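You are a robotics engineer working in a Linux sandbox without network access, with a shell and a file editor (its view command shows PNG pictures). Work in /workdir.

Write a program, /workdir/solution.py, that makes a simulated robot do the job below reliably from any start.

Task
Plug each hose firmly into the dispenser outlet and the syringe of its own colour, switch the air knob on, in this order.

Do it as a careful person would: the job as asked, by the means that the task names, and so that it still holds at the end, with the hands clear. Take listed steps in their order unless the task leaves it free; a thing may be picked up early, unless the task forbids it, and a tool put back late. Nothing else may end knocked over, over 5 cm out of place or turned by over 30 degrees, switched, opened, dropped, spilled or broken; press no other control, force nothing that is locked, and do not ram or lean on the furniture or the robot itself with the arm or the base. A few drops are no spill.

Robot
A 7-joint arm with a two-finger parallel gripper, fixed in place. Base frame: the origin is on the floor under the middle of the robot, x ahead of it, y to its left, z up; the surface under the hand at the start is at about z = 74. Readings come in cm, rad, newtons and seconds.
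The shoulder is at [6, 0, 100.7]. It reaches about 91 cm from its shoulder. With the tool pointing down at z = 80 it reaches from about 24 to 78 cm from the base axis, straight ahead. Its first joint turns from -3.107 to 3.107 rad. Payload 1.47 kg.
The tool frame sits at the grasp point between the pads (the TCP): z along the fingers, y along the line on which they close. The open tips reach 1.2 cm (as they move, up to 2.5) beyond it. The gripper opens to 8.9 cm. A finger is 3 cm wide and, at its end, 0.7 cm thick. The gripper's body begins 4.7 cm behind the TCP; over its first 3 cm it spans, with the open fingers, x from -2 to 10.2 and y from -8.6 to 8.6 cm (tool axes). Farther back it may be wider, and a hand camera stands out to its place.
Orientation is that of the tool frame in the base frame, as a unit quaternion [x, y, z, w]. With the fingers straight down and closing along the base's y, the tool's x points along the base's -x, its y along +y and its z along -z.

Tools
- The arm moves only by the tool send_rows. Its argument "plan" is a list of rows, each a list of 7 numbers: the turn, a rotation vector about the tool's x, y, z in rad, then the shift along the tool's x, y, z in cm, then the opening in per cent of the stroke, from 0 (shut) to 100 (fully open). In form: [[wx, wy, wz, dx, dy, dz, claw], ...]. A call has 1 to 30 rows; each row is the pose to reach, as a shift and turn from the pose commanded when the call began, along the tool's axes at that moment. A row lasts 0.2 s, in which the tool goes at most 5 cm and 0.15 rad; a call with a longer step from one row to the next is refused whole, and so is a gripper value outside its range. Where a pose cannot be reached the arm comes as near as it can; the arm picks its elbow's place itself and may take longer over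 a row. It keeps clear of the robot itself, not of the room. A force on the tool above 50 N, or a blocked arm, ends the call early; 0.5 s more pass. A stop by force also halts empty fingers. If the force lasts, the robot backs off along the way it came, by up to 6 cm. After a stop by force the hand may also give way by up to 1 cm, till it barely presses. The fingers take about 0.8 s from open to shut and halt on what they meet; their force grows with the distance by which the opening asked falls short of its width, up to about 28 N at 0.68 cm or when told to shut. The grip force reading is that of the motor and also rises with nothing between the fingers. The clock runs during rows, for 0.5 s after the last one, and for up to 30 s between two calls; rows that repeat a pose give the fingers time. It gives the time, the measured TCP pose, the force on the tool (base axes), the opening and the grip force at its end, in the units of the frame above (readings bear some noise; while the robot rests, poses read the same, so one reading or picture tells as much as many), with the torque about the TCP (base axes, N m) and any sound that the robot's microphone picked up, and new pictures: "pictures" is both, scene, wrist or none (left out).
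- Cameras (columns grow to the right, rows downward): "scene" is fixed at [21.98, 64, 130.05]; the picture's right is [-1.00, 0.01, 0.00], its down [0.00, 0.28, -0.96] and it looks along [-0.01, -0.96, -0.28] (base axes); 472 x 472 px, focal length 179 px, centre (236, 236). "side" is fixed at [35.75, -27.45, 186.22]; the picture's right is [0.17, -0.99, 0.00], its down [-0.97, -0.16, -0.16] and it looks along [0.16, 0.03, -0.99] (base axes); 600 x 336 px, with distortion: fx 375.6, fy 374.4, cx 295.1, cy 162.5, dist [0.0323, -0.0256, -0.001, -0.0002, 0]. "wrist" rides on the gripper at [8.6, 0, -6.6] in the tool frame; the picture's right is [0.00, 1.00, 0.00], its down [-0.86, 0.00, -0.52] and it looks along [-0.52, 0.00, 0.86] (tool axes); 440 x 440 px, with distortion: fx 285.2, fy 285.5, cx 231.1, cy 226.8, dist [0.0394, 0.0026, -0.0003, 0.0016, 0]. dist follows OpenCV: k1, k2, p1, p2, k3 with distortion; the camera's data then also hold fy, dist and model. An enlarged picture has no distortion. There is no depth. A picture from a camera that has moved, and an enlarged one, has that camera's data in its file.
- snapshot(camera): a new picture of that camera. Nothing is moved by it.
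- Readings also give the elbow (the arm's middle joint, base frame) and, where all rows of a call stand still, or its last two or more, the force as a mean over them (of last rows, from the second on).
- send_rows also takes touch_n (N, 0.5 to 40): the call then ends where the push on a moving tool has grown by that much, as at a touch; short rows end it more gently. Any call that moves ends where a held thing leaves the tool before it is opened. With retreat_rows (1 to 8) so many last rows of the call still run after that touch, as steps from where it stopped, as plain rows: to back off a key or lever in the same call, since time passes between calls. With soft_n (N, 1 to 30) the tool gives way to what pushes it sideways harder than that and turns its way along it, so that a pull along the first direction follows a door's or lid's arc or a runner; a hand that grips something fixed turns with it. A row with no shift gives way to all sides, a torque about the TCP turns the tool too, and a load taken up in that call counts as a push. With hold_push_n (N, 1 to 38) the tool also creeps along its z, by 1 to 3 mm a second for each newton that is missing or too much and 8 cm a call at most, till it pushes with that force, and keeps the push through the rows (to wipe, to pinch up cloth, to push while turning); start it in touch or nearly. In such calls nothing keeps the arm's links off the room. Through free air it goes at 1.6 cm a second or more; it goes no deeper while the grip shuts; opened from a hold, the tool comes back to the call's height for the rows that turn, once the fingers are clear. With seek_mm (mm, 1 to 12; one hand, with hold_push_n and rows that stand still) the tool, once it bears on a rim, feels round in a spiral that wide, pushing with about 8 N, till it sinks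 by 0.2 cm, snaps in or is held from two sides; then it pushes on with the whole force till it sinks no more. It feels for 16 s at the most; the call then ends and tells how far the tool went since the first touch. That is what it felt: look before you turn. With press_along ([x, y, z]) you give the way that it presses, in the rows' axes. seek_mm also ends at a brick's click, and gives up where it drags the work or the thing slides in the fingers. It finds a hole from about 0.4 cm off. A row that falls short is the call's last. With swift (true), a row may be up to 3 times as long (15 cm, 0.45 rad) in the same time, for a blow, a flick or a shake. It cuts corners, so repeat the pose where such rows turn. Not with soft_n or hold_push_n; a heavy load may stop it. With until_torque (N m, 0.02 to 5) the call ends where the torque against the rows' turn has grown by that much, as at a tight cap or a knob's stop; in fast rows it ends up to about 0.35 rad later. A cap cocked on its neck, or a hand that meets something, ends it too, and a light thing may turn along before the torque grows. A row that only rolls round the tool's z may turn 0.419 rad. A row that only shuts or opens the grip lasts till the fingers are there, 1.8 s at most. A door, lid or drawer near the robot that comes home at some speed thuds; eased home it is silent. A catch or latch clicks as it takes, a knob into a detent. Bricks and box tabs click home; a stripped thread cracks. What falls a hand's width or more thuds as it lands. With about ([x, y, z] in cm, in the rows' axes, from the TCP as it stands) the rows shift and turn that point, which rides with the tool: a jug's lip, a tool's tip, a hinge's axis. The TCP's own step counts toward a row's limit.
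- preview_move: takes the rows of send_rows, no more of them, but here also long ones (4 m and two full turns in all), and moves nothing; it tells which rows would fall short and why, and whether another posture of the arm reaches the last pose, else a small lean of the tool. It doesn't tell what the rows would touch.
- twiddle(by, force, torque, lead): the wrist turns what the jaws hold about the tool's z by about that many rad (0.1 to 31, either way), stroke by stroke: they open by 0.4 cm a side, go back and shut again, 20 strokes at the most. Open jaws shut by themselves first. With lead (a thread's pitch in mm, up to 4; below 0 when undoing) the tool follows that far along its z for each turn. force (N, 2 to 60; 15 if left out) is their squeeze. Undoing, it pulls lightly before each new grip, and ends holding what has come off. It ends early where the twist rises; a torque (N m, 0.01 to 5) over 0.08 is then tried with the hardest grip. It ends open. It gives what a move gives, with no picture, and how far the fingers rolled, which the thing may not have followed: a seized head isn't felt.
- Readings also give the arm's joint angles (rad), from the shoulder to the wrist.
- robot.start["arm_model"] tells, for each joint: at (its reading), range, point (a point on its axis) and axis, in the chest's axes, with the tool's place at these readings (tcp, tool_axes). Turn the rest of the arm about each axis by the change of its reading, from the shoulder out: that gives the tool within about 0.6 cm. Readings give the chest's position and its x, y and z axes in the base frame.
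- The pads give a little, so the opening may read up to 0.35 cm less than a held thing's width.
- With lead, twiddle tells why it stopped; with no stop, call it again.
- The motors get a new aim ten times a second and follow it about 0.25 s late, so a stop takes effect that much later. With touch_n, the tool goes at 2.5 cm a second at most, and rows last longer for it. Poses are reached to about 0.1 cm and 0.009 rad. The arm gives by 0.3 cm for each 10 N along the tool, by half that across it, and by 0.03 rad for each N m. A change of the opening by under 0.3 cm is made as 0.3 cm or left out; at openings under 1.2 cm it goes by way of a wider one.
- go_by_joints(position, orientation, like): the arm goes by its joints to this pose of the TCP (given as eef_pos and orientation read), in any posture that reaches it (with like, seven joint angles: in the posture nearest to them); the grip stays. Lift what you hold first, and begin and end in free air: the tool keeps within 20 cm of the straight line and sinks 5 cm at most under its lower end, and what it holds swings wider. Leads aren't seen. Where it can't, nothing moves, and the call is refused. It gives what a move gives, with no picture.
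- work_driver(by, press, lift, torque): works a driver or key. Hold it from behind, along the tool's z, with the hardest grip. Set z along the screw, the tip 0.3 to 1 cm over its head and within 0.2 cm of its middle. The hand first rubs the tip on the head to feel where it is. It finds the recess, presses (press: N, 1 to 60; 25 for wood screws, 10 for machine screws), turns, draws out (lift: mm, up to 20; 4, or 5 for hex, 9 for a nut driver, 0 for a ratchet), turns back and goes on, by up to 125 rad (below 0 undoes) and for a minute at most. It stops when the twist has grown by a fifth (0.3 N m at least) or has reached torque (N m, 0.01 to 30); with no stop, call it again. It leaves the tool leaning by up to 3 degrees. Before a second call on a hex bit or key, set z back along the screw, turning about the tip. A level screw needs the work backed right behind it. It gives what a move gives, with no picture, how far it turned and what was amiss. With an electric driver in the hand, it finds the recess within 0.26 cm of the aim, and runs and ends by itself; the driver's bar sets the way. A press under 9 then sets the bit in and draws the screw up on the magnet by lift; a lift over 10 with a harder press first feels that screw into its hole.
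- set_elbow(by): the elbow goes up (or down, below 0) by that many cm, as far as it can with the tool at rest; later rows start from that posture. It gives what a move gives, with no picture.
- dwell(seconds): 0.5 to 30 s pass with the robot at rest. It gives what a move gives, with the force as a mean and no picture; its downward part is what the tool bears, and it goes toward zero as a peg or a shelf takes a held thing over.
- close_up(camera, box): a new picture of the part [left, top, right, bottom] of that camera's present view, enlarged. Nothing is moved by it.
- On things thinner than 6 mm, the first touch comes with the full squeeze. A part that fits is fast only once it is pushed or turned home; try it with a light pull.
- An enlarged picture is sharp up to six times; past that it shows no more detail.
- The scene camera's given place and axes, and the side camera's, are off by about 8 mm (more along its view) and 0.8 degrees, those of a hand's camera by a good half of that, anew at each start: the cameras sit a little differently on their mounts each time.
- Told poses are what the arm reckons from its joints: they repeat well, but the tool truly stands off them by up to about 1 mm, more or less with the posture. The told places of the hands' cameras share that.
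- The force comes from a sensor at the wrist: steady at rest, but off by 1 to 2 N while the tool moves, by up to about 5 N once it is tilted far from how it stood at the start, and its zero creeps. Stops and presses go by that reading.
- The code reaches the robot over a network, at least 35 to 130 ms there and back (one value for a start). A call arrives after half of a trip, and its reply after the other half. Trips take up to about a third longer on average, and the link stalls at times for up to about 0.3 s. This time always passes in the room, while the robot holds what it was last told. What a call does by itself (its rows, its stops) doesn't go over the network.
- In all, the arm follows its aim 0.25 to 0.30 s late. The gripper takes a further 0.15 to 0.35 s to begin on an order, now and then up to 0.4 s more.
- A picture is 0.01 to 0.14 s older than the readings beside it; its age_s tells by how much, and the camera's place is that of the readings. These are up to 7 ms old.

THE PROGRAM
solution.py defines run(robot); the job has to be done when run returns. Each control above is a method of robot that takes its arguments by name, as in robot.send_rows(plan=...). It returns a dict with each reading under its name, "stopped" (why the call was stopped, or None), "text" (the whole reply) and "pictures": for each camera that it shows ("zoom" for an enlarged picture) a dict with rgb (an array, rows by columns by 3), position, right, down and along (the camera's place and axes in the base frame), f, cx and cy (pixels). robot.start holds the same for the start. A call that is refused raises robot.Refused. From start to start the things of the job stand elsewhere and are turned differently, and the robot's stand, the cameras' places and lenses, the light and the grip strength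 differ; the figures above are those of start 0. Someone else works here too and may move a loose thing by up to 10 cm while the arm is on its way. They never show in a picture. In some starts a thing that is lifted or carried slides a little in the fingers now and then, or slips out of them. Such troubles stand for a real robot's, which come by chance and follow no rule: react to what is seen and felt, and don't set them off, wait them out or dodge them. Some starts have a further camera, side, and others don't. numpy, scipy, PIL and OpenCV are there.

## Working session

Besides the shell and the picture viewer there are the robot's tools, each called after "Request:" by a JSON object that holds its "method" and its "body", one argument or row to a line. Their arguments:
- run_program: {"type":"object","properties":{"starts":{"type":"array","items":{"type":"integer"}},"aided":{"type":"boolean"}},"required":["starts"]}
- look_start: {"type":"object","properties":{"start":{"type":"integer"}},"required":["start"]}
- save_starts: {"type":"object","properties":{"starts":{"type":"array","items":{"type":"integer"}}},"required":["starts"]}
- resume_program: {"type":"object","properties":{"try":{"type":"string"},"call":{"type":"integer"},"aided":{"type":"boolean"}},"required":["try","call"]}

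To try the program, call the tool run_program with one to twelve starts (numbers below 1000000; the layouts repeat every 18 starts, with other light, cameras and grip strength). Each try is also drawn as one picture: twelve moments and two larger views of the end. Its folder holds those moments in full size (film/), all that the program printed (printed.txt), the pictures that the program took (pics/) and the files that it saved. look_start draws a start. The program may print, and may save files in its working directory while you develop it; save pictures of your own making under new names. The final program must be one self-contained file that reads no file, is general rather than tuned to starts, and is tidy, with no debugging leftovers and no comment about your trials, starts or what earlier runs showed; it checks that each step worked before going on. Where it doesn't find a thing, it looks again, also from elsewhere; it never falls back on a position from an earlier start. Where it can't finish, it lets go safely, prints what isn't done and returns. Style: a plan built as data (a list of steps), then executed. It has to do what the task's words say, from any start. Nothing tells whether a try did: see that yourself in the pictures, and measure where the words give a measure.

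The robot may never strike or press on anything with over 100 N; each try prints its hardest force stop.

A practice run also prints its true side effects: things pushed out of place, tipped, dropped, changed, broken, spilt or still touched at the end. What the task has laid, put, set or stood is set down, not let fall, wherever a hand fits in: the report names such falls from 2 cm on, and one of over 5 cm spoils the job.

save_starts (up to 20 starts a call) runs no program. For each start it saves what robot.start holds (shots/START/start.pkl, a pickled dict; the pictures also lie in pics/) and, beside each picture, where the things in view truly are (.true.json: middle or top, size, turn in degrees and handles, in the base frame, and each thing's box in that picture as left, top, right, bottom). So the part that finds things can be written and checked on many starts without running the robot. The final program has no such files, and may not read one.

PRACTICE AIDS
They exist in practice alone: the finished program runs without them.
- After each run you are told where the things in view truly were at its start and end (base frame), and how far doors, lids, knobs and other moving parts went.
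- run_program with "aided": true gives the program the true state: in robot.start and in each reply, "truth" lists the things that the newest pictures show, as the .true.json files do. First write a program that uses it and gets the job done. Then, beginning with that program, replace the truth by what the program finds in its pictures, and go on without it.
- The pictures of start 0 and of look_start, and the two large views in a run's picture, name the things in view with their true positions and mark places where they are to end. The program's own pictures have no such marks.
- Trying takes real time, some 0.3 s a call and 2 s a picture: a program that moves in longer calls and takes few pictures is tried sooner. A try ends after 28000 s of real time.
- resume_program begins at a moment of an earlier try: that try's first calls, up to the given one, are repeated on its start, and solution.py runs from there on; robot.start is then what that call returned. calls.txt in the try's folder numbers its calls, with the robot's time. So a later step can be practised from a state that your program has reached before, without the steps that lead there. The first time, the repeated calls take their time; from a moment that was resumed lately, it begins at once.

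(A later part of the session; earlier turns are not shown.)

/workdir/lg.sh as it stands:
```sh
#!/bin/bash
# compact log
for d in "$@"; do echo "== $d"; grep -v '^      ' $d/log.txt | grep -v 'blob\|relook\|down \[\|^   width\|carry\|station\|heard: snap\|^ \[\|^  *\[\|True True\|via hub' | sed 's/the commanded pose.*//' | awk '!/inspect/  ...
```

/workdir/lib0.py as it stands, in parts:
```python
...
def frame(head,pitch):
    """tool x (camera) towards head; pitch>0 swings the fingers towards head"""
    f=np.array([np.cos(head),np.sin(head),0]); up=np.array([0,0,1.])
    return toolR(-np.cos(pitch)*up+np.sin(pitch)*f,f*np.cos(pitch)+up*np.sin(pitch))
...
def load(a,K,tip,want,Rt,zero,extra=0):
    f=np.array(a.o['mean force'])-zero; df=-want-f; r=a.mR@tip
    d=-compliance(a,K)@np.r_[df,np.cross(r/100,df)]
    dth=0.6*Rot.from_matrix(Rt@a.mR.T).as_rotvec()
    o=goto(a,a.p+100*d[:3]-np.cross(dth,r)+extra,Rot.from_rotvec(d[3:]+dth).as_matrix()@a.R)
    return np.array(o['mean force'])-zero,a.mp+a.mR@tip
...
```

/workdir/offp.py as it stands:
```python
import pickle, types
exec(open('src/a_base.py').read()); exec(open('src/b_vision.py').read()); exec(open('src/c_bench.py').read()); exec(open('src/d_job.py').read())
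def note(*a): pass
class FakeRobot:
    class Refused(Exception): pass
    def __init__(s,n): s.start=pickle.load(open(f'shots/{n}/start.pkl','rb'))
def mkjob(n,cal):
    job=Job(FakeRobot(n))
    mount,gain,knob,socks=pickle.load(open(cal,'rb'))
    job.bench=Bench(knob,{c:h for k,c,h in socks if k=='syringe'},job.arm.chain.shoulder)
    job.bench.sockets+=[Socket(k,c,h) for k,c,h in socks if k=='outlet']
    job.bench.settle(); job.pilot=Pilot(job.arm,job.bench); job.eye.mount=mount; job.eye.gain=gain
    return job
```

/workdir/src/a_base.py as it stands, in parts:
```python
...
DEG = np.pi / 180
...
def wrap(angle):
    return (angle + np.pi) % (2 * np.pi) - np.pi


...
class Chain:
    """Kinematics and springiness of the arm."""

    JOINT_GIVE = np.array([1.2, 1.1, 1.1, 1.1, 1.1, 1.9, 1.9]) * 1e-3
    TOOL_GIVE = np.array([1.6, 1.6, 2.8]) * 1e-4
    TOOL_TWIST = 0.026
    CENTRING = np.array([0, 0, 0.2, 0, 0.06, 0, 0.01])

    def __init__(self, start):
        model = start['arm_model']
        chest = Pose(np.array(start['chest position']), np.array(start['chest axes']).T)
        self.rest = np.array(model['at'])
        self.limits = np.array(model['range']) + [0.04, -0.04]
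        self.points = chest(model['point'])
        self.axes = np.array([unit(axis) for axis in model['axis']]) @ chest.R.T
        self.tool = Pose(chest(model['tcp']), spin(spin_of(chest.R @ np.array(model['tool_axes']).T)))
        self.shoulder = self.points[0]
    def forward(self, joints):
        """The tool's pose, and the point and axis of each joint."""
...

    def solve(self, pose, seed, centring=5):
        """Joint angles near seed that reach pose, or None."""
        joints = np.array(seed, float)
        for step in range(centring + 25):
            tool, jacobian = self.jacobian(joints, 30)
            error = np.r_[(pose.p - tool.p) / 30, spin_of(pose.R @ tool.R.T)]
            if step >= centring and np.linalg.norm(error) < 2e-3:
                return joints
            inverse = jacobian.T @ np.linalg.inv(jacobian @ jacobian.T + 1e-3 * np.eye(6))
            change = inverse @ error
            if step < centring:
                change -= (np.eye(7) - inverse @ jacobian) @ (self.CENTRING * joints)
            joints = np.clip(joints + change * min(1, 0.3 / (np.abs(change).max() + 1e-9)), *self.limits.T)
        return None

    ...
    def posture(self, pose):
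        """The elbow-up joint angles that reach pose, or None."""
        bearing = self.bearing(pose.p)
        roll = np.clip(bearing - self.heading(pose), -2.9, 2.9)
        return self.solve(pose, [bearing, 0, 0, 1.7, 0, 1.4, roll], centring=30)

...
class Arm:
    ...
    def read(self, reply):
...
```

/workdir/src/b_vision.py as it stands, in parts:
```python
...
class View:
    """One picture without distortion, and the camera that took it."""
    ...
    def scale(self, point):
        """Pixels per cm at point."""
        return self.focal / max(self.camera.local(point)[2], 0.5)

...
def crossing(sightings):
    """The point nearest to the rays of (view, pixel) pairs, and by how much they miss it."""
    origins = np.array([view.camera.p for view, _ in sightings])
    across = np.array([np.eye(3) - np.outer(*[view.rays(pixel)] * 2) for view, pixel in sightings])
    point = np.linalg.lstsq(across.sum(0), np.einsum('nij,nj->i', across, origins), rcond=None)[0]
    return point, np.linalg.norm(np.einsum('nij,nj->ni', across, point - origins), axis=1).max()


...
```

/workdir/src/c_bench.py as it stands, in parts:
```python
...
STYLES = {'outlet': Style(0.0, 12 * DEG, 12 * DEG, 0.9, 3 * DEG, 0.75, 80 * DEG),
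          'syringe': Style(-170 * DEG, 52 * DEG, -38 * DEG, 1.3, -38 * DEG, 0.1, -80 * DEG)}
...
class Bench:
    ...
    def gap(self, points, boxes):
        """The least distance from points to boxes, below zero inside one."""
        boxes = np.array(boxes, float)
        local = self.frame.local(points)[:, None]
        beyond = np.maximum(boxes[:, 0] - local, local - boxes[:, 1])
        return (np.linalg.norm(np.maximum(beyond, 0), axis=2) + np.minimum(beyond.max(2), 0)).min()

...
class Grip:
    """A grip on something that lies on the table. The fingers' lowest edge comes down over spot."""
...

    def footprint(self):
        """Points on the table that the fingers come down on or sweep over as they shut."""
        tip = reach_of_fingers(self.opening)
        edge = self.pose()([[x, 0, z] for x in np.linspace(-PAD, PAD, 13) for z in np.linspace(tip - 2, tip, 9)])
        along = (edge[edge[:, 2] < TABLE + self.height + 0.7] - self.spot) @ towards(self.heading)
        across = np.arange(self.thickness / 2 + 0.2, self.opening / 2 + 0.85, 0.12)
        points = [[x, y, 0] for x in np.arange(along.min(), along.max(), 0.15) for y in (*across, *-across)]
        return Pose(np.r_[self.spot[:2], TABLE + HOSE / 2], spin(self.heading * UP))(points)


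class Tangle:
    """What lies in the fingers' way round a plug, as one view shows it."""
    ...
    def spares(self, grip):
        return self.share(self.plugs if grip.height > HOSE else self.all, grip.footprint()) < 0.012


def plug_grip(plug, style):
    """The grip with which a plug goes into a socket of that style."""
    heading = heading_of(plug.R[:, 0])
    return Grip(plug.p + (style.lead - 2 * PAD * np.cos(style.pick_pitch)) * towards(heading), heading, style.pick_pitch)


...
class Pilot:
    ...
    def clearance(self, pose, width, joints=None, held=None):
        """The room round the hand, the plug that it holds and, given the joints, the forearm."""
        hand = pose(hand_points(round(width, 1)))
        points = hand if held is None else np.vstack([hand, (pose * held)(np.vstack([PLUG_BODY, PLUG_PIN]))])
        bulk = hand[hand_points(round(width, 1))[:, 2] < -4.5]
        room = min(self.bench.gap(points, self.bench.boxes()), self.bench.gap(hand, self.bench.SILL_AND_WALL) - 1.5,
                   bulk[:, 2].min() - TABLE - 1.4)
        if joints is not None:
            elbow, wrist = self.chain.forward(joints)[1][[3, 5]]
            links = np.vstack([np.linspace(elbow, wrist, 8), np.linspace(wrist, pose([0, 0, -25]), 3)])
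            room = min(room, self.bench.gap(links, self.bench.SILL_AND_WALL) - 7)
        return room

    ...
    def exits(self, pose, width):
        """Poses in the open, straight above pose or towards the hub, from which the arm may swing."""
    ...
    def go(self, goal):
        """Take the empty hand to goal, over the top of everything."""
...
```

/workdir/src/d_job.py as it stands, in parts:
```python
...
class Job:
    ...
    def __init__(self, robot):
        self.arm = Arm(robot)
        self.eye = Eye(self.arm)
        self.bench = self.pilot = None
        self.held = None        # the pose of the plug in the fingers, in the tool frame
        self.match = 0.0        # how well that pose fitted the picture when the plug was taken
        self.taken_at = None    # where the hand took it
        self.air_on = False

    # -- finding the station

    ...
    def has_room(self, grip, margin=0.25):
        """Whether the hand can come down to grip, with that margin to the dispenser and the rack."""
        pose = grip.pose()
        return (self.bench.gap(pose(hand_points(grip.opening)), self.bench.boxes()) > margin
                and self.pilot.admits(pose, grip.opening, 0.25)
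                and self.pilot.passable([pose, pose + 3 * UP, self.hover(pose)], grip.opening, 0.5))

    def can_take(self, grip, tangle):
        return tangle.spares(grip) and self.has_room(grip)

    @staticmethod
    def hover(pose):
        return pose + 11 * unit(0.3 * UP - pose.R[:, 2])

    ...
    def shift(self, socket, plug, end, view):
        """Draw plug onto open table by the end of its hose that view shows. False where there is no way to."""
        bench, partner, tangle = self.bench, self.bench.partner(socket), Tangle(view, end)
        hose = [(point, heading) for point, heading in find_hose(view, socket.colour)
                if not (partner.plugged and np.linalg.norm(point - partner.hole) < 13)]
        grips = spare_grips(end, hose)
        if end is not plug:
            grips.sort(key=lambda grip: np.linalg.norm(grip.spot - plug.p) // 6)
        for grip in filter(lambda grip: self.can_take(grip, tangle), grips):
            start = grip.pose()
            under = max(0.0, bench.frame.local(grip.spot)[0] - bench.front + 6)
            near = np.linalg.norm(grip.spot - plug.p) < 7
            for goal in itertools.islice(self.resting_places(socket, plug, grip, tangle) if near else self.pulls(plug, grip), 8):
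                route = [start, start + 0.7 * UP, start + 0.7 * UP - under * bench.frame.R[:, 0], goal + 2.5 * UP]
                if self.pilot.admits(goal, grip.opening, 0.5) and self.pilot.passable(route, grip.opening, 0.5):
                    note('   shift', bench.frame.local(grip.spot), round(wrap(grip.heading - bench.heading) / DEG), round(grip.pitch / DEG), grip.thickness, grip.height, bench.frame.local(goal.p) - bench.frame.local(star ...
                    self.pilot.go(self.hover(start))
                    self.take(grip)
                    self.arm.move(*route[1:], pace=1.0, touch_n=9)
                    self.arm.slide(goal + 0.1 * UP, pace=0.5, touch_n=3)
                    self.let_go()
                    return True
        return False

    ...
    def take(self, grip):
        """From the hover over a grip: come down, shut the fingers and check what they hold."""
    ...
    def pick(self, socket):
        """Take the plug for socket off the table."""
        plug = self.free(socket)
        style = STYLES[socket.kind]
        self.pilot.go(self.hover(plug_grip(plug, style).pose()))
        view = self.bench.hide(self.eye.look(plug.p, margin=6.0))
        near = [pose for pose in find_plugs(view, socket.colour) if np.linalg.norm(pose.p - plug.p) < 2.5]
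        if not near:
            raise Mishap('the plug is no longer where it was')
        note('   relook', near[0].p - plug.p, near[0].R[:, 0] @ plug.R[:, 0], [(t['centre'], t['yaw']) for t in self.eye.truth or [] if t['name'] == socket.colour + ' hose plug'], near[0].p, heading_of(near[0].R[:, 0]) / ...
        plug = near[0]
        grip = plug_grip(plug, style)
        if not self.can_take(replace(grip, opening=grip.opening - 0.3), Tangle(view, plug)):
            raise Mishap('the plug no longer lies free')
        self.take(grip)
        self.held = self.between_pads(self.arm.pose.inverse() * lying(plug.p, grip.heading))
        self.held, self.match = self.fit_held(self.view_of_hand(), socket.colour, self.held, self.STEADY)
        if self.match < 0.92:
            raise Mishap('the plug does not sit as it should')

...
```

View /workdir/runs/018_start7/film/07_398s.png

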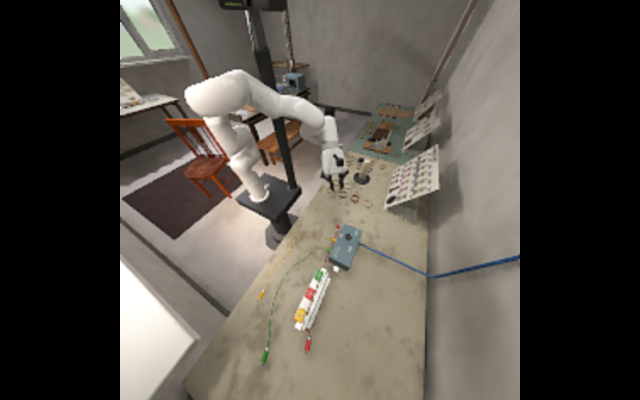

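Request:
{"method": "resume_program", "body": {
  "try": "runs/018_start7",
  "call": 70
}}

```text
start 7: the program ran to its end; ended at 111 s after 4 calls; force stops 0; side effects: none; picture: runs/019_start7/film.png
truly, at the start (base frame, cm): yellow hose middle [24.3, 40.9, 74.3]; yellow hose plug middle [0.1, 41.2, 74.7], turned 89.0 degrees; yellow hose plug middle [48.5, 40.7, 74.7], turned -91.0 degrees; green hose middle [36.0, 56.2, 74.3]; green hose plug middle [11.7, 55.5, 74.7], turned 95.0 degrees; green hose plug middle [59.9, 60.1, 74.7], turned -85.0 degrees; red hose middle [29.3, 60.1, 74.8]; red hose plug middle [4.2, 57.3, 74.7], turned 100.0 degrees; red hose plug middle [51.9, 65.8, 74.7], turned -79.0 degrees; air knob middle [11.1, 64.6, 84.2], turned to 0.0 degrees (shut 0.0, open 90.0)
truly, at the end (base frame, cm): yellow hose middle [24.3, 40.9, 74.3]; yellow hose plug middle [0.1, 41.2, 74.7], turned 89.0 degrees; yellow hose plug middle [48.5, 40.7, 74.7], turned -91.0 degrees; green hose middle [35.9, 53.0, 74.3]; green hose plug middle [11.8, 55.6, 74.7], turned 90.0 degrees; green hose plug middle [60.2, 53.2, 74.7], turned -86.0 degrees; red hose middle [29.3, 60.1, 74.8]; red hose plug middle [4.2, 57.3, 74.7], turned 100.0 degrees; red hose plug middle [51.9, 65.8, 74.7], turned -79.0 degrees; air knob middle [11.1, 64.6, 84.2], turned to 0.0 degrees (shut 0.0, open 90.0); green bangle middle [-20.4, 42.0, 74.4], turned -127.0 degrees; wide blue bangle middle [-20.4, 50.7, 74.7], turned -146.0 degrees; wide pink bangle middle [-20.4, 59.4, 75.0], turned -163.0 degrees
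truly, parts that move: air knob turns from 0 (shut) to 90 (open) degrees: 0 at the start, 0 to 0 on the way, 0 at the end
[  5.47  45.2  105.79] [ 1.59 -0.47 -0.    2.44 -0.01  0.63  0.02]
entry [-5.77 55.46 99.  ] [ 2.21  0.55 -0.12  1.45 -0.83  1.59  2.11] [[ -5.29  16.13 123.01]
 [-22.64  45.85 116.01]]
would fall short: row 1 (row 1: the arm would meet the robot's body; short by 7.2 cm and 0.628 rad; another posture of the arm reaches the last pose)
hover [-5.77 55.46 84.66] [ 2.23  0.74 -0.16  1.54 -0.81  1.38  2.29] [[ -7.71  19.2  118.85]
 [-22.15  46.79 102.62]]
every row is in reach
start [ 1.76 56.78 76.74] [ 2.12  0.83 -0.2   1.63 -0.89  1.16  2.37] [[ -6.25  22.02 116.54]
 [-14.47  48.56  95.06]]
every row is in reach
```

```bash
cd /workdir && python - <<'EOF'
import pickle, numpy as np
from PIL import Image
ims=[]
for n in (0,7,3,12):
    s=pickle.load(open(f'shots/{n}/start.pkl','rb'))
    print(n, s['chest position'], s['arm_model']['point'][0], {k:(np.round(v['position'],1), np.round(v['along'],2), v['rgb'].shape) for k,v in s['pictures'].items()})
    ims.append(Image.fromarray(np.asarray(s['pictures']['scene']['rgb'])).resize((600,600)))
W=Image.new('RGB',(1200,1200))
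for i,im in enumerate(ims): W.paste(im,((i%2)*600,(i//2)*600))
W.save('m.png')
print(s.keys()); print(s['arm_model'].keys())
EOF
```

```text
0 [0.0, 0.0, 100.7] [6.0, 0.0, 0.0] {'scene': (array([ 22.,  64., 130.]), array([-0.01, -0.96, -0.28]), (472, 472, 3)), 'wrist': (array([ 29.4,   2.3, 118.4]), array([ 0.52,  0.  , -0.86]), (440, 440, 3)), 'side': (array([ 35.8, -27.4, 186.2]), array([ 0.16,  0.03, -0.99]), (336, 600, 3))}
7 [-0.01, 0.0, 100.68] [6.0, 0.0, 0.0] {'scene': (array([ 39.4,  64.7, 145.5]), array([-0.54, -0.28, -0.79]), (472, 472, 3)), 'wrist': (array([-16.9,  38.4, 125.6]), array([ 0.52,  0.  , -0.86]), (440, 440, 3)), 'side': (array([ 15.8,  36.4, 186.1]), array([ 0.09,  0.1 , -0.99]), (336, 600, 3))}
3 [0.0, -0.01, 100.68] [6.0, 0.0, 0.0] {'scene': (array([  5.4,  64.1, 145.9]), array([ 0.37, -0.82, -0.43]), (472, 472, 3)), 'wrist': (array([ 27.2, -29.2, 117.4]), array([ 0.52,  0.  , -0.86]), (440, 440, 3)), 'side': (array([ 37.3, -58.4, 174.9]), array([ 0.09,  0.39, -0.92]), (336, 600, 3))}
12 [0.0, -0.01, 100.71] [6.0, 0.0, 0.0] {'scene': (array([ 40.1,  64.4, 145.5]), array([ 0.1 , -0.63, -0.77]), (472, 472, 3)), 'wrist': (array([ 19.5,  36.7, 126. ]), array([ 0.52,  0.  , -0.86]), (440, 440, 3)), 'side': (array([ 29. ,  55.2, 176.8]), array([ 0.09, -0.28, -0.96]), (336, 600, 3))}
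dict_keys(['stopped', 'text', 'clock', 'eef_pos', 'orientation', 'wrist_force', 'ft_torque', 'gripper_width', 'grasp_force', 'joint angles', 'elbow', 'chest position', 'chest axes', 'pictures', 'arm_model'])
dict_keys(['at', 'range', 'point', 'axis', 'slides', 'tcp', 'tool_axes'])
```

View /workdir/m.png

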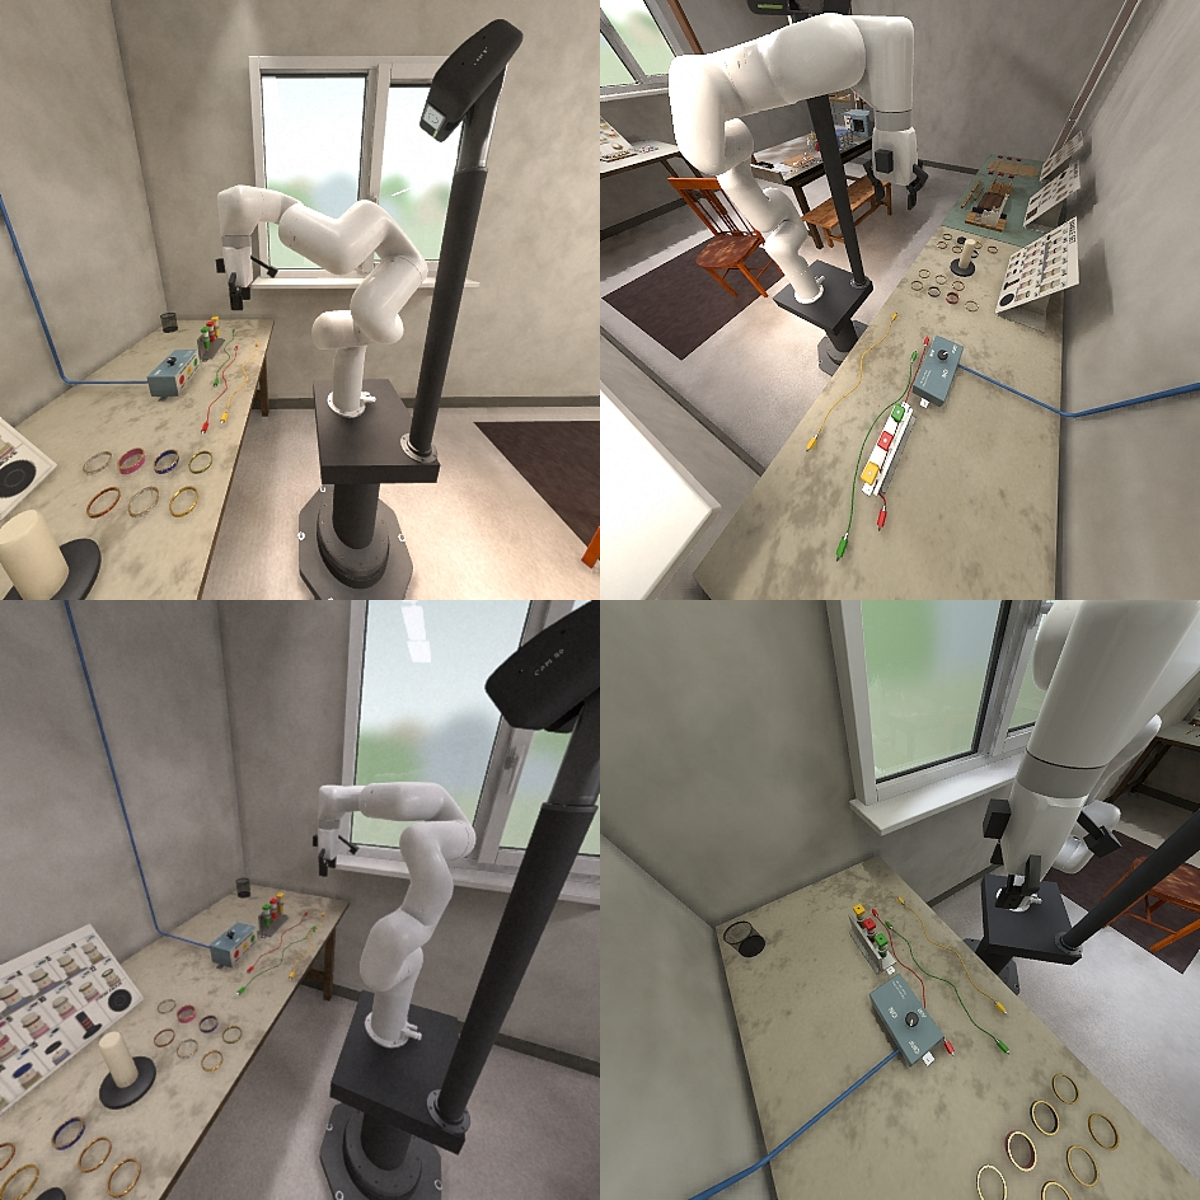

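```bash
cd /workdir && python - <<'EOF'
import pickle, numpy as np
exec(open('src/a_base.py').read()); exec(open('src/b_vision.py').read())
px={0:(422,448),7:(260,282),3:(452,510),12:(470,342)}
S=[]
for n,p in px.items():
    s=pickle.load(open(f'shots/{n}/start.pkl','rb'))
    v=View(s['pictures']['scene'],np.zeros(6),np.ones(3)); S.append((v,np.array(p)*472/600))
print(crossing(S))
S=[]
for n,p in {0:(470,170),3:(563,205)}.items():
    s=pickle.load(open(f'shots/{n}/start.pkl','rb'))
    v=View(s['pictures']['scene'],np.zeros(6),np.ones(3)); S.append((v,np.array(p)*472/600))
print(crossing(S), 30*472/600/S[0][0].scale(crossing(S)[0]))
EOF
```

```text
(array([-11.58,  15.86,  73.75]), np.float64(1.1077884732601588))
(array([ -9.51,  17.95, 141.38]), np.float64(0.12618334304660142)) 5.467072346321765
```

```bash
cd /workdir && python - <<'EOF'
import re
p='src/a_base.py'; s=open(p).read()
s=s.replace("""    CENTRING = np.array([0, 0, 0.2, 0, 0.06, 0, 0.01])
""","""    CENTRING = np.array([0, 0, 0.2, 0, 0.06, 0, 0.01])
    POST = np.array([-10.5, 17.0])      # the robot's own camera post
""")
s=s.replace("""                change -= (np.eye(7) - inverse @ jacobian) @ (self.CENTRING * joints)
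""","""                urge = self.CENTRING * joints
                urge[0] += 0.1 * max(0.0, 6 - self.off_post(joints))
                change -= (np.eye(7) - inverse @ jacobian) @ urge
""")
s=s.replace("""    def solve(self, pose, seed, centring=5):""","""    def off_post(self, joints):
        \"\"\"The room between the arm and the post.\"\"\"
        if joints[0] < 1.2:
            return np.inf
        tool, points, _ = self.forward(joints)
        links = np.linspace(points[[1, 3, 5]], [points[3], points[5], tool.p], 8).reshape(-1, 3)
        return np.linalg.norm(links[:, :2] - self.POST, axis=1).min() - 10.5

    def solve(self, pose, seed, centring=5):""")
open(p,'w').write(s)
p='src/c_bench.py'; s=open(p).read()
s=s.replace("""            room = min(room, self.bench.gap(links, self.bench.SILL_AND_WALL) - 7)
""","""            room = min(room, self.bench.gap(links, self.bench.SILL_AND_WALL) - 7, self.chain.off_post(joints))
""")
open(p,'w').write(s)
EOF
cat > t21.py <<'EOF'
exec(open('offp.py').read())
job=mkjob(7,'runs/018_start7/cal.pkl'); b=job.bench; ch=job.arm.chain
grip = Grip(b.frame([-7.63, 8.14, 74.76]), b.heading - 80 * DEG, 56 * DEG)
start = grip.pose(); hv = job.hover(start)
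entry = next(job.pilot.exits(hv, 8.9))
for name, pose in (('entry', entry), ('hover', hv), ('start', start)):
    j=ch.posture(pose); print(name,pose.p,j,ch.off_post(j),ch.forward(j)[1][[3,5]])
print(job.has_room(grip))
EOF
python t21.py; cat t17.py | head -60
```

```text
entry [ 2.3  52.51 99.  ] [ 1.28  0.47  0.9   1.75 -1.19  1.73  2.27] 2.905724888079318 [[  6.62  16.66 125.34]
 [-14.14  43.68 116.84]]
hover [-5.77 55.46 84.66] [ 1.62  0.88  0.72  1.5  -1.3   1.76  2.47] 2.719212713657919 [[  1.38  24.86 116.38]
 [-21.81  47.81 103.38]]
start [ 1.76 56.78 76.74] [ 1.6   0.9   0.5   1.6  -1.32  1.5   2.51] 3.825061431878723 [[  2.86  25.8  115.2 ]
 [-14.22  49.43  95.64]]
True
# offline planner check over all layouts
import time,sys
exec(open('offp.py').read())
L=pickle.load(open('layouts.pkl','rb'))
def layjob(n):
    job=Job(FakeRobot(n)); l=L[n%18]; T=Pose(np.array([l['knob'][0],l['knob'][1],0.]),spin(np.radians(l['yaw'])*UP))
    job.bench=Bench(T([0,0,84.65]),{'green':T([-4.55,-20.85,88.45]),'red':T([-4.55,-27.4,88.45]),'yellow':T([-4.55,-33.95,88.45])},job.arm.chain.shoulder)
    job.bench.sockets+=[Socket('outlet',c,T([-4.56,v,78.53])) for c,v in (('red',3.47),('yellow',-2.37),('green',-8.22))]
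    job.bench.settle(); job.pilot=Pilot(job.arm,job.bench); return job,l,T
if __name__=='__main__':
  for n in range(18):
    job,l,T=layjob(n); b=job.bench; out=[]; t0=time.time()
    for kind in STYLES:
        for s in b.ranked(kind):
            c,p,h=[x for x in l['plugs'] if x[0]==s.colour[0] and (x[1][1]>-15)==(kind=='outlet')][0]
            plug=lying(T([*p,0]),b.heading+h*DEG); g=plug_grip(plug,STYLES[kind]); tag=''
            if not (job.in_front(plug) and job.has_room(g)):
                tag='*'
                for u in (-12,-14,-16,-18,-20):
                    plug=lying(T([u,p[1],0]),b.heading+STYLES[kind].rest_heading); g=plug_grip(plug,STYLES[kind])
                    if job.has_room(g,1.2): tag=f'*{u}'; break
                else: tag='*NONE'
            pose=g.pose(); held=pose.inverse()*plug; goal=job.lined_up(s,held,2.5); start=pose+max(0,TABLE+5.5-pose.p[2])*UP
            ok=next((i for i,r in enumerate(job.ways(start,goal)) if job.pilot.passable(r,1.7,1.2,held)),None)
            adm=job.pilot.admits(job.lined_up(s,held,-0.5),1.7,0)
            ex=next(job.pilot.exits(job.hover(pose),2.7),None) is not None
            s.state='home'
            out.append(f'{s.colour[0]}{tag}:{ok}{"" if adm else " NOADM"}{"" if ex else " NOEXIT"}')
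    print(n,out,round(time.time()-t0,1),flush=True)
```

```bash
cd /workdir && python - <<'EOF'
p='src/d_job.py'; s=open(p).read()
s=s.replace("""        self.air_on = False

    # -- finding the station""","""        self.tried = []         # the grips that the hand has set out for
        self.air_on = False

    # -- finding the station""")
s=s.replace("""    def can_take(self, grip, tangle):
        return tangle.spares(grip) and self.has_room(grip)
""","""    def can_take(self, grip, tangle):
        \"\"\"Whether grip is free, and has not come to nothing twice already.\"\"\"
        return sum(grip.resembles(other) for other in self.tried) < 2 and tangle.spares(grip) and self.has_room(grip)
""")
s=s.replace("""                    self.pilot.go(self.hover(start))
                    self.take(grip)
""","""                    self.tried.append(grip)
                    self.pilot.go(self.hover(start))
                    self.take(grip)
""")
s=s.replace("""        style = STYLES[socket.kind]
        self.pilot.go(self.hover(plug_grip(plug, style).pose()))
""","""        style = STYLES[socket.kind]
        self.tried.append(plug_grip(plug, style))
        self.pilot.go(self.hover(self.tried[-1].pose()))
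""")
s=s.replace("""        if not self.can_take(replace(grip, opening=grip.opening - 0.3), Tangle(view, plug)):
""","""        narrow = replace(grip, opening=grip.opening - 0.3)
        if not (Tangle(view, plug).spares(narrow) and self.has_room(narrow)):
""")
open(p,'w').write(s)
p='src/c_bench.py'; s=open(p).read()
s=s.replace("""    def footprint(self):""","""    def resembles(self, other):
        return (np.linalg.norm(self.spot - other.spot) < 1.0 and abs(wrap(self.heading - other.heading)) < 10 * DEG
                and abs(self.pitch - other.pitch) < 3 * DEG and self.height == other.height)

    def footprint(self):""")
open(p,'w').write(s)
EOF
python build.py && python t17.py; ./lg.sh runs/018_start6
```

```text
0 ['g:0', 'y:0', 'r:0', 'g*-12:12', 'r:0', 'y:0'] 0.8
1 ['g:0', 'y:0', 'r*-12:0', 'g:0', 'r*-12:7', 'y:0'] 0.8
2 ['g*-12:0', 'y:0', 'r:0', 'g:0', 'r:5', 'y:21'] 1.3
3 ['g:0', 'y:0', 'r:0', 'g:0', 'r:7', 'y:86'] 1.9
4 ['g:0', 'y:0', 'r:0', 'g*-12:12', 'r:7', 'y:1'] 0.9
5 ['g:0', 'y:0', 'r:0', 'g*-12:12', 'r:0', 'y:86'] 2.4
6 ['g:0', 'y:0', 'r*-18:0', 'g:0', 'r*-12:28', 'y*-12:166'] 4.0
7 ['g*-12:0', 'y:0', 'r*-12:0', 'g*-12:12', 'r*-12:7', 'y:21'] 1.5
8 ['g:0', 'y*-12:0', 'r:0', 'g:0', 'r:5', 'y:21'] 1.0
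9 ['g:0', 'y:0', 'r*-12:0', 'g:0', 'r:28', 'y:0'] 0.9
10 ['g:0', 'y*-12:0', 'r:0', 'g:0', 'r:0', 'y:86'] 1.8
11 ['g*-12:0', 'y:0', 'r:0', 'g:0', 'r*-14:2', 'y:0'] 0.7
12 ['g:0', 'y:0', 'r*-12:0', 'g:12', 'r*-14:2', 'y:21'] 1.4
13 ['g:0', 'y:0', 'r:0', 'g:0', 'r:1', 'y:143'] 3.3
14 ['g:0', 'y:0', 'r:0', 'g:0', 'r:1', 'y:1'] 0.7
15 ['g*-12:0', 'y:0', 'r*-18:0', 'g:0', 'r*-12:28', 'y:21'] 1.4
16 ['g:0', 'y:0', 'r:0', 'g:1', 'r:0', 'y:21'] 1.0
17 ['g*-12:0', 'y:0', 'r:0', 'g*-12:12', 'r*-14:2', 'y:0'] 0.8
== runs/018_start6
   no view 0 5 30
   no view 130 0 24
adjust [6 6 6 4 4 4] [-0.47 -0.25  0.24] [ 0.12 -0.21 -0.42] miss [0.01 0.02]
adjust [6 6 6 4 4 4] [-0.47 -0.25  0.24] [ 0.12 -0.21 -0.42] miss [0.01 0.02]
holes 44.98605708311357 [53.54 44.96 84.77] 
   shift [ -4.73 -48.17  74.75] -81 25 1.732 0.1 [-6.86 -1.5   0.  ]
152.7 insert green outlet (0, 0) home
201.9 insert yellow outlet (0, 0) home
211.3 free red outlet [-12.62   0.49  74.74] 93 True False True
   shift [-12.62   0.49  74.74] 93 12 1.732 0.1 [-0.27  4.49  0.  ]
278.1 insert red outlet (0, 0) home
287.0 free green syringe [-18.59 -39.08  74.74] -73 True False False
   shift [-18.59 -39.08  74.74] -73 12 1.732 0.51 [-5.12 -1.53  0.  ]
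356.1 insert green syringe (0, 0) stiff
   ferrule 0.51
374.5 behind green syringe home
   inspect [-0.07  0.04 -0.  ] [0.   0.06 0.01] 0.95 1.67 tip [-0.07  0.04 -0.  ]
428.6 insert red syringe (0, 0) home
484.8 insert yellow syringe (0, 0) stiff
   ferrule 0.76
507.2 behind yellow syringe home
   gap red syringe [0.15 0.03 0.06] 0.99
   gap yellow syringe [0.09 0.05 0.04] 0.99
   gap green syringe [ 0.11  0.05 -0.01] 1.0
   gap red outlet [ 0.12 -0.01 -0.  ] 1.0
   gap yellow outlet [ 0.09 -0.04 -0.  ] 1.0
   gap green outlet [ 0.11 -0.03 -0.  ] 1.0
   knob width 3.15 [-0.07 -0.05  0.3 ] 90.04584713105736
   turned [-0.06, -0.04, 0.56] [-0.2 -0.8  0.2] None
   left 0.11322549120010406
```

Request:
{"method": "run_program", "body": {
  "starts": [7,2],
  "aided": true
}}

```text
start 7: the program ran to its end; ended at 887 s after 525 calls; force stops 0; side effects: none; picture: runs/020_start7/film.png
truly, at the start (base frame, cm): yellow hose middle [24.3, 40.9, 74.3]; yellow hose plug middle [0.1, 41.2, 74.7], turned 89.0 degrees; yellow hose plug middle [48.5, 40.7, 74.7], turned -91.0 degrees; green hose middle [36.0, 56.2, 74.3]; green hose plug middle [11.7, 55.5, 74.7], turned 95.0 degrees; green hose plug middle [59.9, 60.1, 74.7], turned -85.0 degrees; red hose middle [29.3, 60.1, 74.8]; red hose plug middle [4.2, 57.3, 74.7], turned 100.0 degrees; red hose plug middle [51.9, 65.8, 74.7], turned -79.0 degrees; air knob middle [11.1, 64.6, 84.2], turned to 0.0 degrees (shut 0.0, open 90.0)
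truly, at the end (base frame, cm): yellow hose middle [29.2, 55.3, 84.7]; yellow hose plug middle [13.5, 58.7, 78.5], turned 1.0 degrees; yellow hose plug middle [45.0, 60.0, 89.7], turned 129.0 degrees; green hose middle [29.4, 54.6, 82.1]; green hose plug middle [19.3, 58.7, 78.5], turned 1.0 degrees; green hose plug middle [32.0, 60.0, 89.7], turned 131.0 degrees; red hose middle [23.2, 54.2, 81.4]; red hose plug middle [7.7, 58.7, 78.5], turned 1.0 degrees; red hose plug middle [38.5, 59.9, 89.7], turned 103.0 degrees; air knob middle [11.1, 64.6, 84.2], turned to 90.0 degrees (shut 0.0, open 90.0)
truly, parts that move: air knob turns from 0 (shut) to 90 (open) degrees: 0 at the start, 0 to 90 on the way, 90 at the end

start 2: the program ran to its end; ended at 891 s after 525 calls; force stops 3, the hardest at 70 N; side effects: none; picture: runs/020_start2/film.png
truly, at the start (base frame, cm): yellow hose middle [36.8, 18.2, 74.3]; yellow hose plug middle [18.4, 33.9, 74.7], turned 50.0 degrees; yellow hose plug middle [55.2, 2.5, 74.7], turned -130.0 degrees; green hose middle [50.4, 21.4, 74.4]; green hose plug middle [37.7, 41.8, 74.7], turned 31.0 degrees; green hose plug middle [63.4, 1.1, 74.7], turned -151.0 degrees; red hose middle [39.7, 26.6, 74.4]; red hose plug middle [20.2, 39.4, 74.7], turned 56.0 degrees; red hose plug middle [59.5, 14.4, 74.7], turned -117.0 degrees; air knob middle [46.5, 44.9, 84.2], turned to 0.0 degrees (shut 0.0, open 90.0)
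truly, at the end (base frame, cm): yellow hose middle [53.2, 24.7, 83.6]; yellow hose plug middle [44.0, 39.0, 78.5], turned -43.0 degrees; yellow hose plug middle [67.2, 17.7, 89.7], turned 86.0 degrees; green hose middle [53.7, 20.3, 76.3]; green hose plug middle [48.0, 34.8, 78.5], turned -42.0 degrees; green hose plug middle [67.7, 11.4, 74.9], turned -4.0 degrees; red hose middle [42.4, 25.2, 75.9]; red hose plug middle [39.9, 43.1, 78.5], turned -43.0 degrees; red hose plug middle [52.8, 18.0, 74.7], turned -142.0 degrees; air knob middle [46.5, 44.9, 84.2], turned to 0.0 degrees (shut 0.0, open 90.0)
truly, parts that move: air knob turns from 0 (shut) to 90 (open) degrees: 0 at the start, 0 to 0 on the way, 0 at the end
Not done:
  plug the second syringe (no plug is in the red syringe: the move was stopped: the force on the tool passed its limit at 70 N (the readings are from after the stop); the commanded pose is now the measured one)
  check all plugs (the green hose cannot be reached)
  switch the air on (the air stays off, for no plug is home in the red syringe, green syringe)
```

```bash
cd /workdir && ./lg.sh runs/020_start7 runs/020_start2
```

```text
== runs/020_start7
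   refused it found no way there; nothing moved
   no view 0 5 30
   no view 130 0 24
   no view -130 -15 22
   no view 30 50 24
adjust [4 4 4 4 4 4] [-0.17  0.79  0.42] [-0.62  0.1  -0.08] miss [0.01 0.02]
adjust [4 4 4 4 4 4] [-0.17  0.79  0.42] [-0.62  0.1  -0.08] miss [0.01 0.02]
holes 90.11031712431993 [11.13 64.63 84.61] 
   shift [ -4.8  -48.12  74.76] -69 25 1.732 0.1 [-6.9   0.01  0.  ]
   shift [-7.66  8.14 74.76] -80 56 1.732 0.1 [-13.07   3.94   0.  ]
191.7 insert green outlet (0, 0) home
244.4 insert yellow outlet (0, 0) home
294.9 insert red outlet (0, 0) home
304.2 free green syringe [-10.67 -52.14  74.78] -87 True False True
   shift [-10.67 -52.14  74.78] -87 25 1.732 0.1 [-1.02  3.    0.  ]
377.8 insert green syringe (0, 0) stiff
   ferrule 0.67
401.3 behind green syringe home
412.0 free red syringe [ -9.83 -35.84  74.76] -84 True False True
   shift [-13.82 -30.37  74.22] 109 0 0.45 0.1 [-3.9  0.   0. ]
   ! 422.8 stopped in row 9: the force on the tool changed by as much as was asked; 
439.6 free red syringe [-15.22 -37.38  74.75] -108 True False True
   shift [-15.22 -37.38  74.75] -108 0 1.732 0.1 [-2.5  1.5  0. ]
   mishap there is no free way to that place
446.1 free red syringe [-15.23 -37.36  74.75] -107 True False True
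   shift [-15.23 -37.36  74.75] -107 0 1.732 0.1 [-2.49  1.5   0.  ]
   mishap there is no free way to that place
452.6 free red syringe [-15.23 -37.36  74.75] -107 True False True
   shift [-15.23 -37.36  74.75] -107 25 1.732 0.1 [-2.35  1.49  0.  ]
479.7 free red syringe [-17.5  -37.1   74.75] -119 True False True
   shift [-17.5  -37.1   74.75] -119 25 1.732 0.1 [ 2.98 -0.03  0.  ]
506.7 free red syringe [-14.85 -37.48  74.76] -105 True False True
   shift [-14.85 -37.48  74.76] -105 25 1.732 0.1 [-2.73  1.49  0.  ]
533.9 free red syringe [-17.43 -37.16  74.73] -116 True False True
   shift [-17.43 -37.16  74.73] -116 25 1.732 0.1 [ 2.89 -0.03  0.  ]
561.0 free red syringe [-14.49 -37.47  74.75] -104 True False True
   shift [-14.49 -37.47  74.75] -104 12 1.732 0.1 [-2.84  1.49  0.  ]
581.2 FAILED plug the second syringe the red plug could not be laid free
636.9 insert yellow syringe (0, 0) home
   gap red syringe [ 0.09  0.17 -0.03] 0.0
   gap red syringe [ 0.15  0.18 -0.08] 0.0
   gap red syringe [ 1.08  0.06 -0.04] 0.0
   gap yellow syringe [0.21 0.09 0.02] 0.99
   gap green syringe [0.2  0.05 0.03] 0.99
   gap red outlet [ 0.15 -0.06  0.06] 1.0
   gap yellow outlet [ 0.15 -0.03  0.01] 1.0
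   gap green outlet [0.15 0.01 0.01] 1.0
680.8 free red syringe [-17.03 -37.12  74.75] -115 True False True
   shift [-17.03 -37.12  74.75] 65 0 1.732 0.1 [-2.19  1.5   0.  ]
705.3 free red syringe [-19.34 -37.05  74.73] -127 True False True
   shift [-19.34 -37.05  74.73] -127 12 1.732 0.1 [-2.15  1.33  0.  ]
733.5 free red syringe [-22.36 -37.59  74.72] -125 True False True
   shift [-22.36 -37.59  74.72] -125 12 1.732 0.1 [-2.16  1.34  0.  ]
769.0 MISHAP the plug no longer lies free
824.7 insert red syringe (0, 0) home
   gap red syringe [ 0.19 -0.   -0.  ] 0.99
   gap yellow syringe [0.2  0.08 0.04] 1.0
   gap green syringe [0.17 0.02 0.03] 0.99
   gap red outlet [ 0.18 -0.03  0.03] 1.0
   gap yellow outlet [ 0.15 -0.02  0.01] 1.0
   gap green outlet [0.15 0.   0.01] 1.0
   knob width 3.16 [-0.07 -0.64 -0.03] 90.34044069188732
   turned [0.18, 0.04, 0.57] [ 0.5  0.1 -0.3] None
   left -0.1743008978739909
== runs/020_start2
adjust [6 6 6 4 4 4] [-0.19 -0.2  -0.02] [-0.51 -0.01 -0.21] miss [0.01 0.04]
adjust [6 6 6 4 4 4] [-0.19 -0.2  -0.02] [-0.51 -0.01 -0.21] miss [0.01 0.04]
holes 44.96101508122667 [46.82 44.91 84.48] 
90.4 free green outlet [-8.55  4.11 74.74] 75 True False True
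   shift [-10.57  -6.34  74.22] -122 0 0.45 0.1 [-10.19  -3.92   0.  ]
   ! 102.1 stopped in row 9: the force on the tool changed by as much as was asked; 
165.1 insert green outlet (0, 0) home
216.8 insert yellow outlet (0, 0) stiff
   ferrule 0.75
237.6 behind yellow outlet home
289.5 insert red outlet (0, 0) home
346.6 insert green syringe (0, 0) stiff
   ferrule 0.72
368.8 behind green syringe home
381.7 free red syringe [ -5.95 -11.8   74.71] 45 True False True
   shift [-14.1  -17.91  74.22] 17 25 0.45 0.1 [-6.65 -2.4   0.  ]
   ! 406.4 stopped in row 6: the force on the tool changed by as much as was asked; 
416.4 free red syringe [ -9.89 -11.54  74.73] 46 True False True
   shift [-10.37 -12.05  74.73] 46 52 1.732 0.1 [-10.69  -6.54   0.  ]
   mishap the fingers did not get a clean hold
437.5 free red syringe [ -9.14 -11.13  74.74] 56 True False True
   shift [ -9.53 -11.71  74.74] -124 12 1.732 0.1 [-13.15  -3.69   0.  ]
   ! 460.2 stopped in row 4: the force on the tool changed by as much as was asked; 
472.4 free red syringe [-16.95 -14.47  74.75] 60 True False False
   shift [-17.3  -15.08  74.75] 60 0 1.732 0.51 [-1.96 -7.5   0.  ]
   ! 491.5 stopped in row 6: the force on the tool changed by as much as was asked; 
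   ! 497.3 the force on the tool passed its limit at 60 N (the readings are from after the stop); 
497.3 MISHAP the move was stopped: the force on the tool passed its limit at 60 N (the readings are from after the stop); 
   ! 500.2 stopped in row 3: the force on the tool passed its limit at 66 N (the readings are from after the stop); 
500.2 MISHAP the move was stopped: stopped in row 3: the force on the tool passed its limit at 66 N (the readings are from after the stop); 
506.9 free red syringe [ -9.61 -20.28  74.73] 17 True False False
   shift [-16.82 -18.87  74.22] 84 25 0.45 0.1 [-3.93  0.77  0.  ]
   ! 518.7 stopped in row 8: the force on the tool changed by as much as was asked; 
   ! 523.6 stopped in row 6: the force on the tool changed by as much as was asked; 
   mishap the move was stopped: stopped in row 6: the force on the tool changed by as much as was asked; 
   ! 545.7 stopped in row 8: the force on the tool changed by as much as was asked; 
548.6 MISHAP the fingers did not get a clean hold
   ! 568.5 stopped in row 7: the force on the tool changed by as much as was asked; 
568.5 MISHAP the fingers came down on something
591.3 MISHAP the fingers did not get a clean hold
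602.9 free red syringe [-10.27 -18.46  74.74] 28 True False True
   shift [ -9.65 -18.14  74.74] 28 40 1.732 0.1 [-2.1   1.94  0.  ]
644.3 MISHAP the fingers did not get a clean hold
   inspect [ 0.45 -0.02 -0.  ] [ 0.   -0.09  0.01] 0.936 1.68 tip [ 0.45 -0.02  0.  ]
   inspect [-0.04  0.03 -0.  ] [ 0.01 -0.04  0.03] 0.939 1.68 tip [-0.04  0.03  0.  ]
698.0 insert red syringe (0, 0) rim
   inspect [-0.04  0.07 -0.  ] [ 0.01 -0.05 -0.  ] 0.928 1.68 tip [-0.04  0.07  0.  ]
725.9 insert red syringe (0, 0) rim
   inspect [-1.01  0.   -0.  ] [-0.    0.01  0.  ] 0.924 1.48 tip [-1.01  0.   -0.  ]
   inspect [-1.02  0.02 -0.03] [31.25  6.61  1.57] 0.919 1.48 tip [-1.04  0.15 -0.26]
   inspect [-1.02  0.04 -0.07] [33.09 10.46 -0.85] 0.924 1.48 tip [-1.06  0.12 -0.46]
   inspect [-1.02  0.03 -0.1 ] [13.33  5.18  0.77] 0.921 1.48 tip [-1.02  0.08 -0.29]
   inspect [-0.75  0.1  -1.11] [8.73 1.25 0.95] 0.903 1.48 tip [-0.76  0.14 -1.15]
   inspect [-0.76  0.12 -1.13] [10.37  1.09 -0.93] 0.907 1.48 tip [-0.76  0.09 -1.17]
   inspect [-1.03 -0.02 -0.06] [-10.25   4.85  -0.7 ] 0.924 1.48 tip [-1.04 -0.06 -0.24]
   inspect [-1.05 -0.01 -0.03] [-12.58   9.26   0.11] 0.927 1.48 tip [-1.08 -0.05 -0.39]
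728.0 MISHAP the plug has slid too far in the fingers
   ! 744.9 stopped in row 7: the force on the tool changed by as much as was asked; 
   ! 752.1 the force on the tool passed its limit at 70 N (the readings are from after the stop); 
752.1 MISHAP the move was stopped: the force on the tool passed its limit at 70 N (the readings are from after the stop); 
753.8 FAILED plug the second syringe no plug is in the red syringe: the move was stopped: the force on the tool passed its limit at 70 N (th
805.3 insert yellow syringe (0, 0) stiff
   ferrule 0.75
829.0 behind yellow syringe home
   gap red syringe [ 1.52  0.06 -0.04] 0.0
   gap red syringe [ 1.53  0.   -0.04] 0.0
   gap red syringe [ 1.14 -0.05 -0.03] 0.0
   gap yellow syringe [0.19 0.01 0.05] 0.98
   gap green syringe [ 1.52  0.06 -0.04] 0.0
   gap green syringe [ 1.52  0.   -0.04] 0.0
   gap green syringe [ 1.17  0.03 -0.04] 0.0
   gap red outlet [ 0.13  0.03 -0.  ] 0.99
   gap yellow outlet [ 0.13 -0.01 -0.  ] 1.0
   gap green outlet [ 0.02 -0.02  0.01] 1.0
882.2 free green syringe [ -8.83 -38.66  74.74] -139 True False True
882.2 FAILED check all plugs the green hose cannot be reached
887.0 FAILED switch the air on the air stays off, for no plug is home in the red syringe, green syringe
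```

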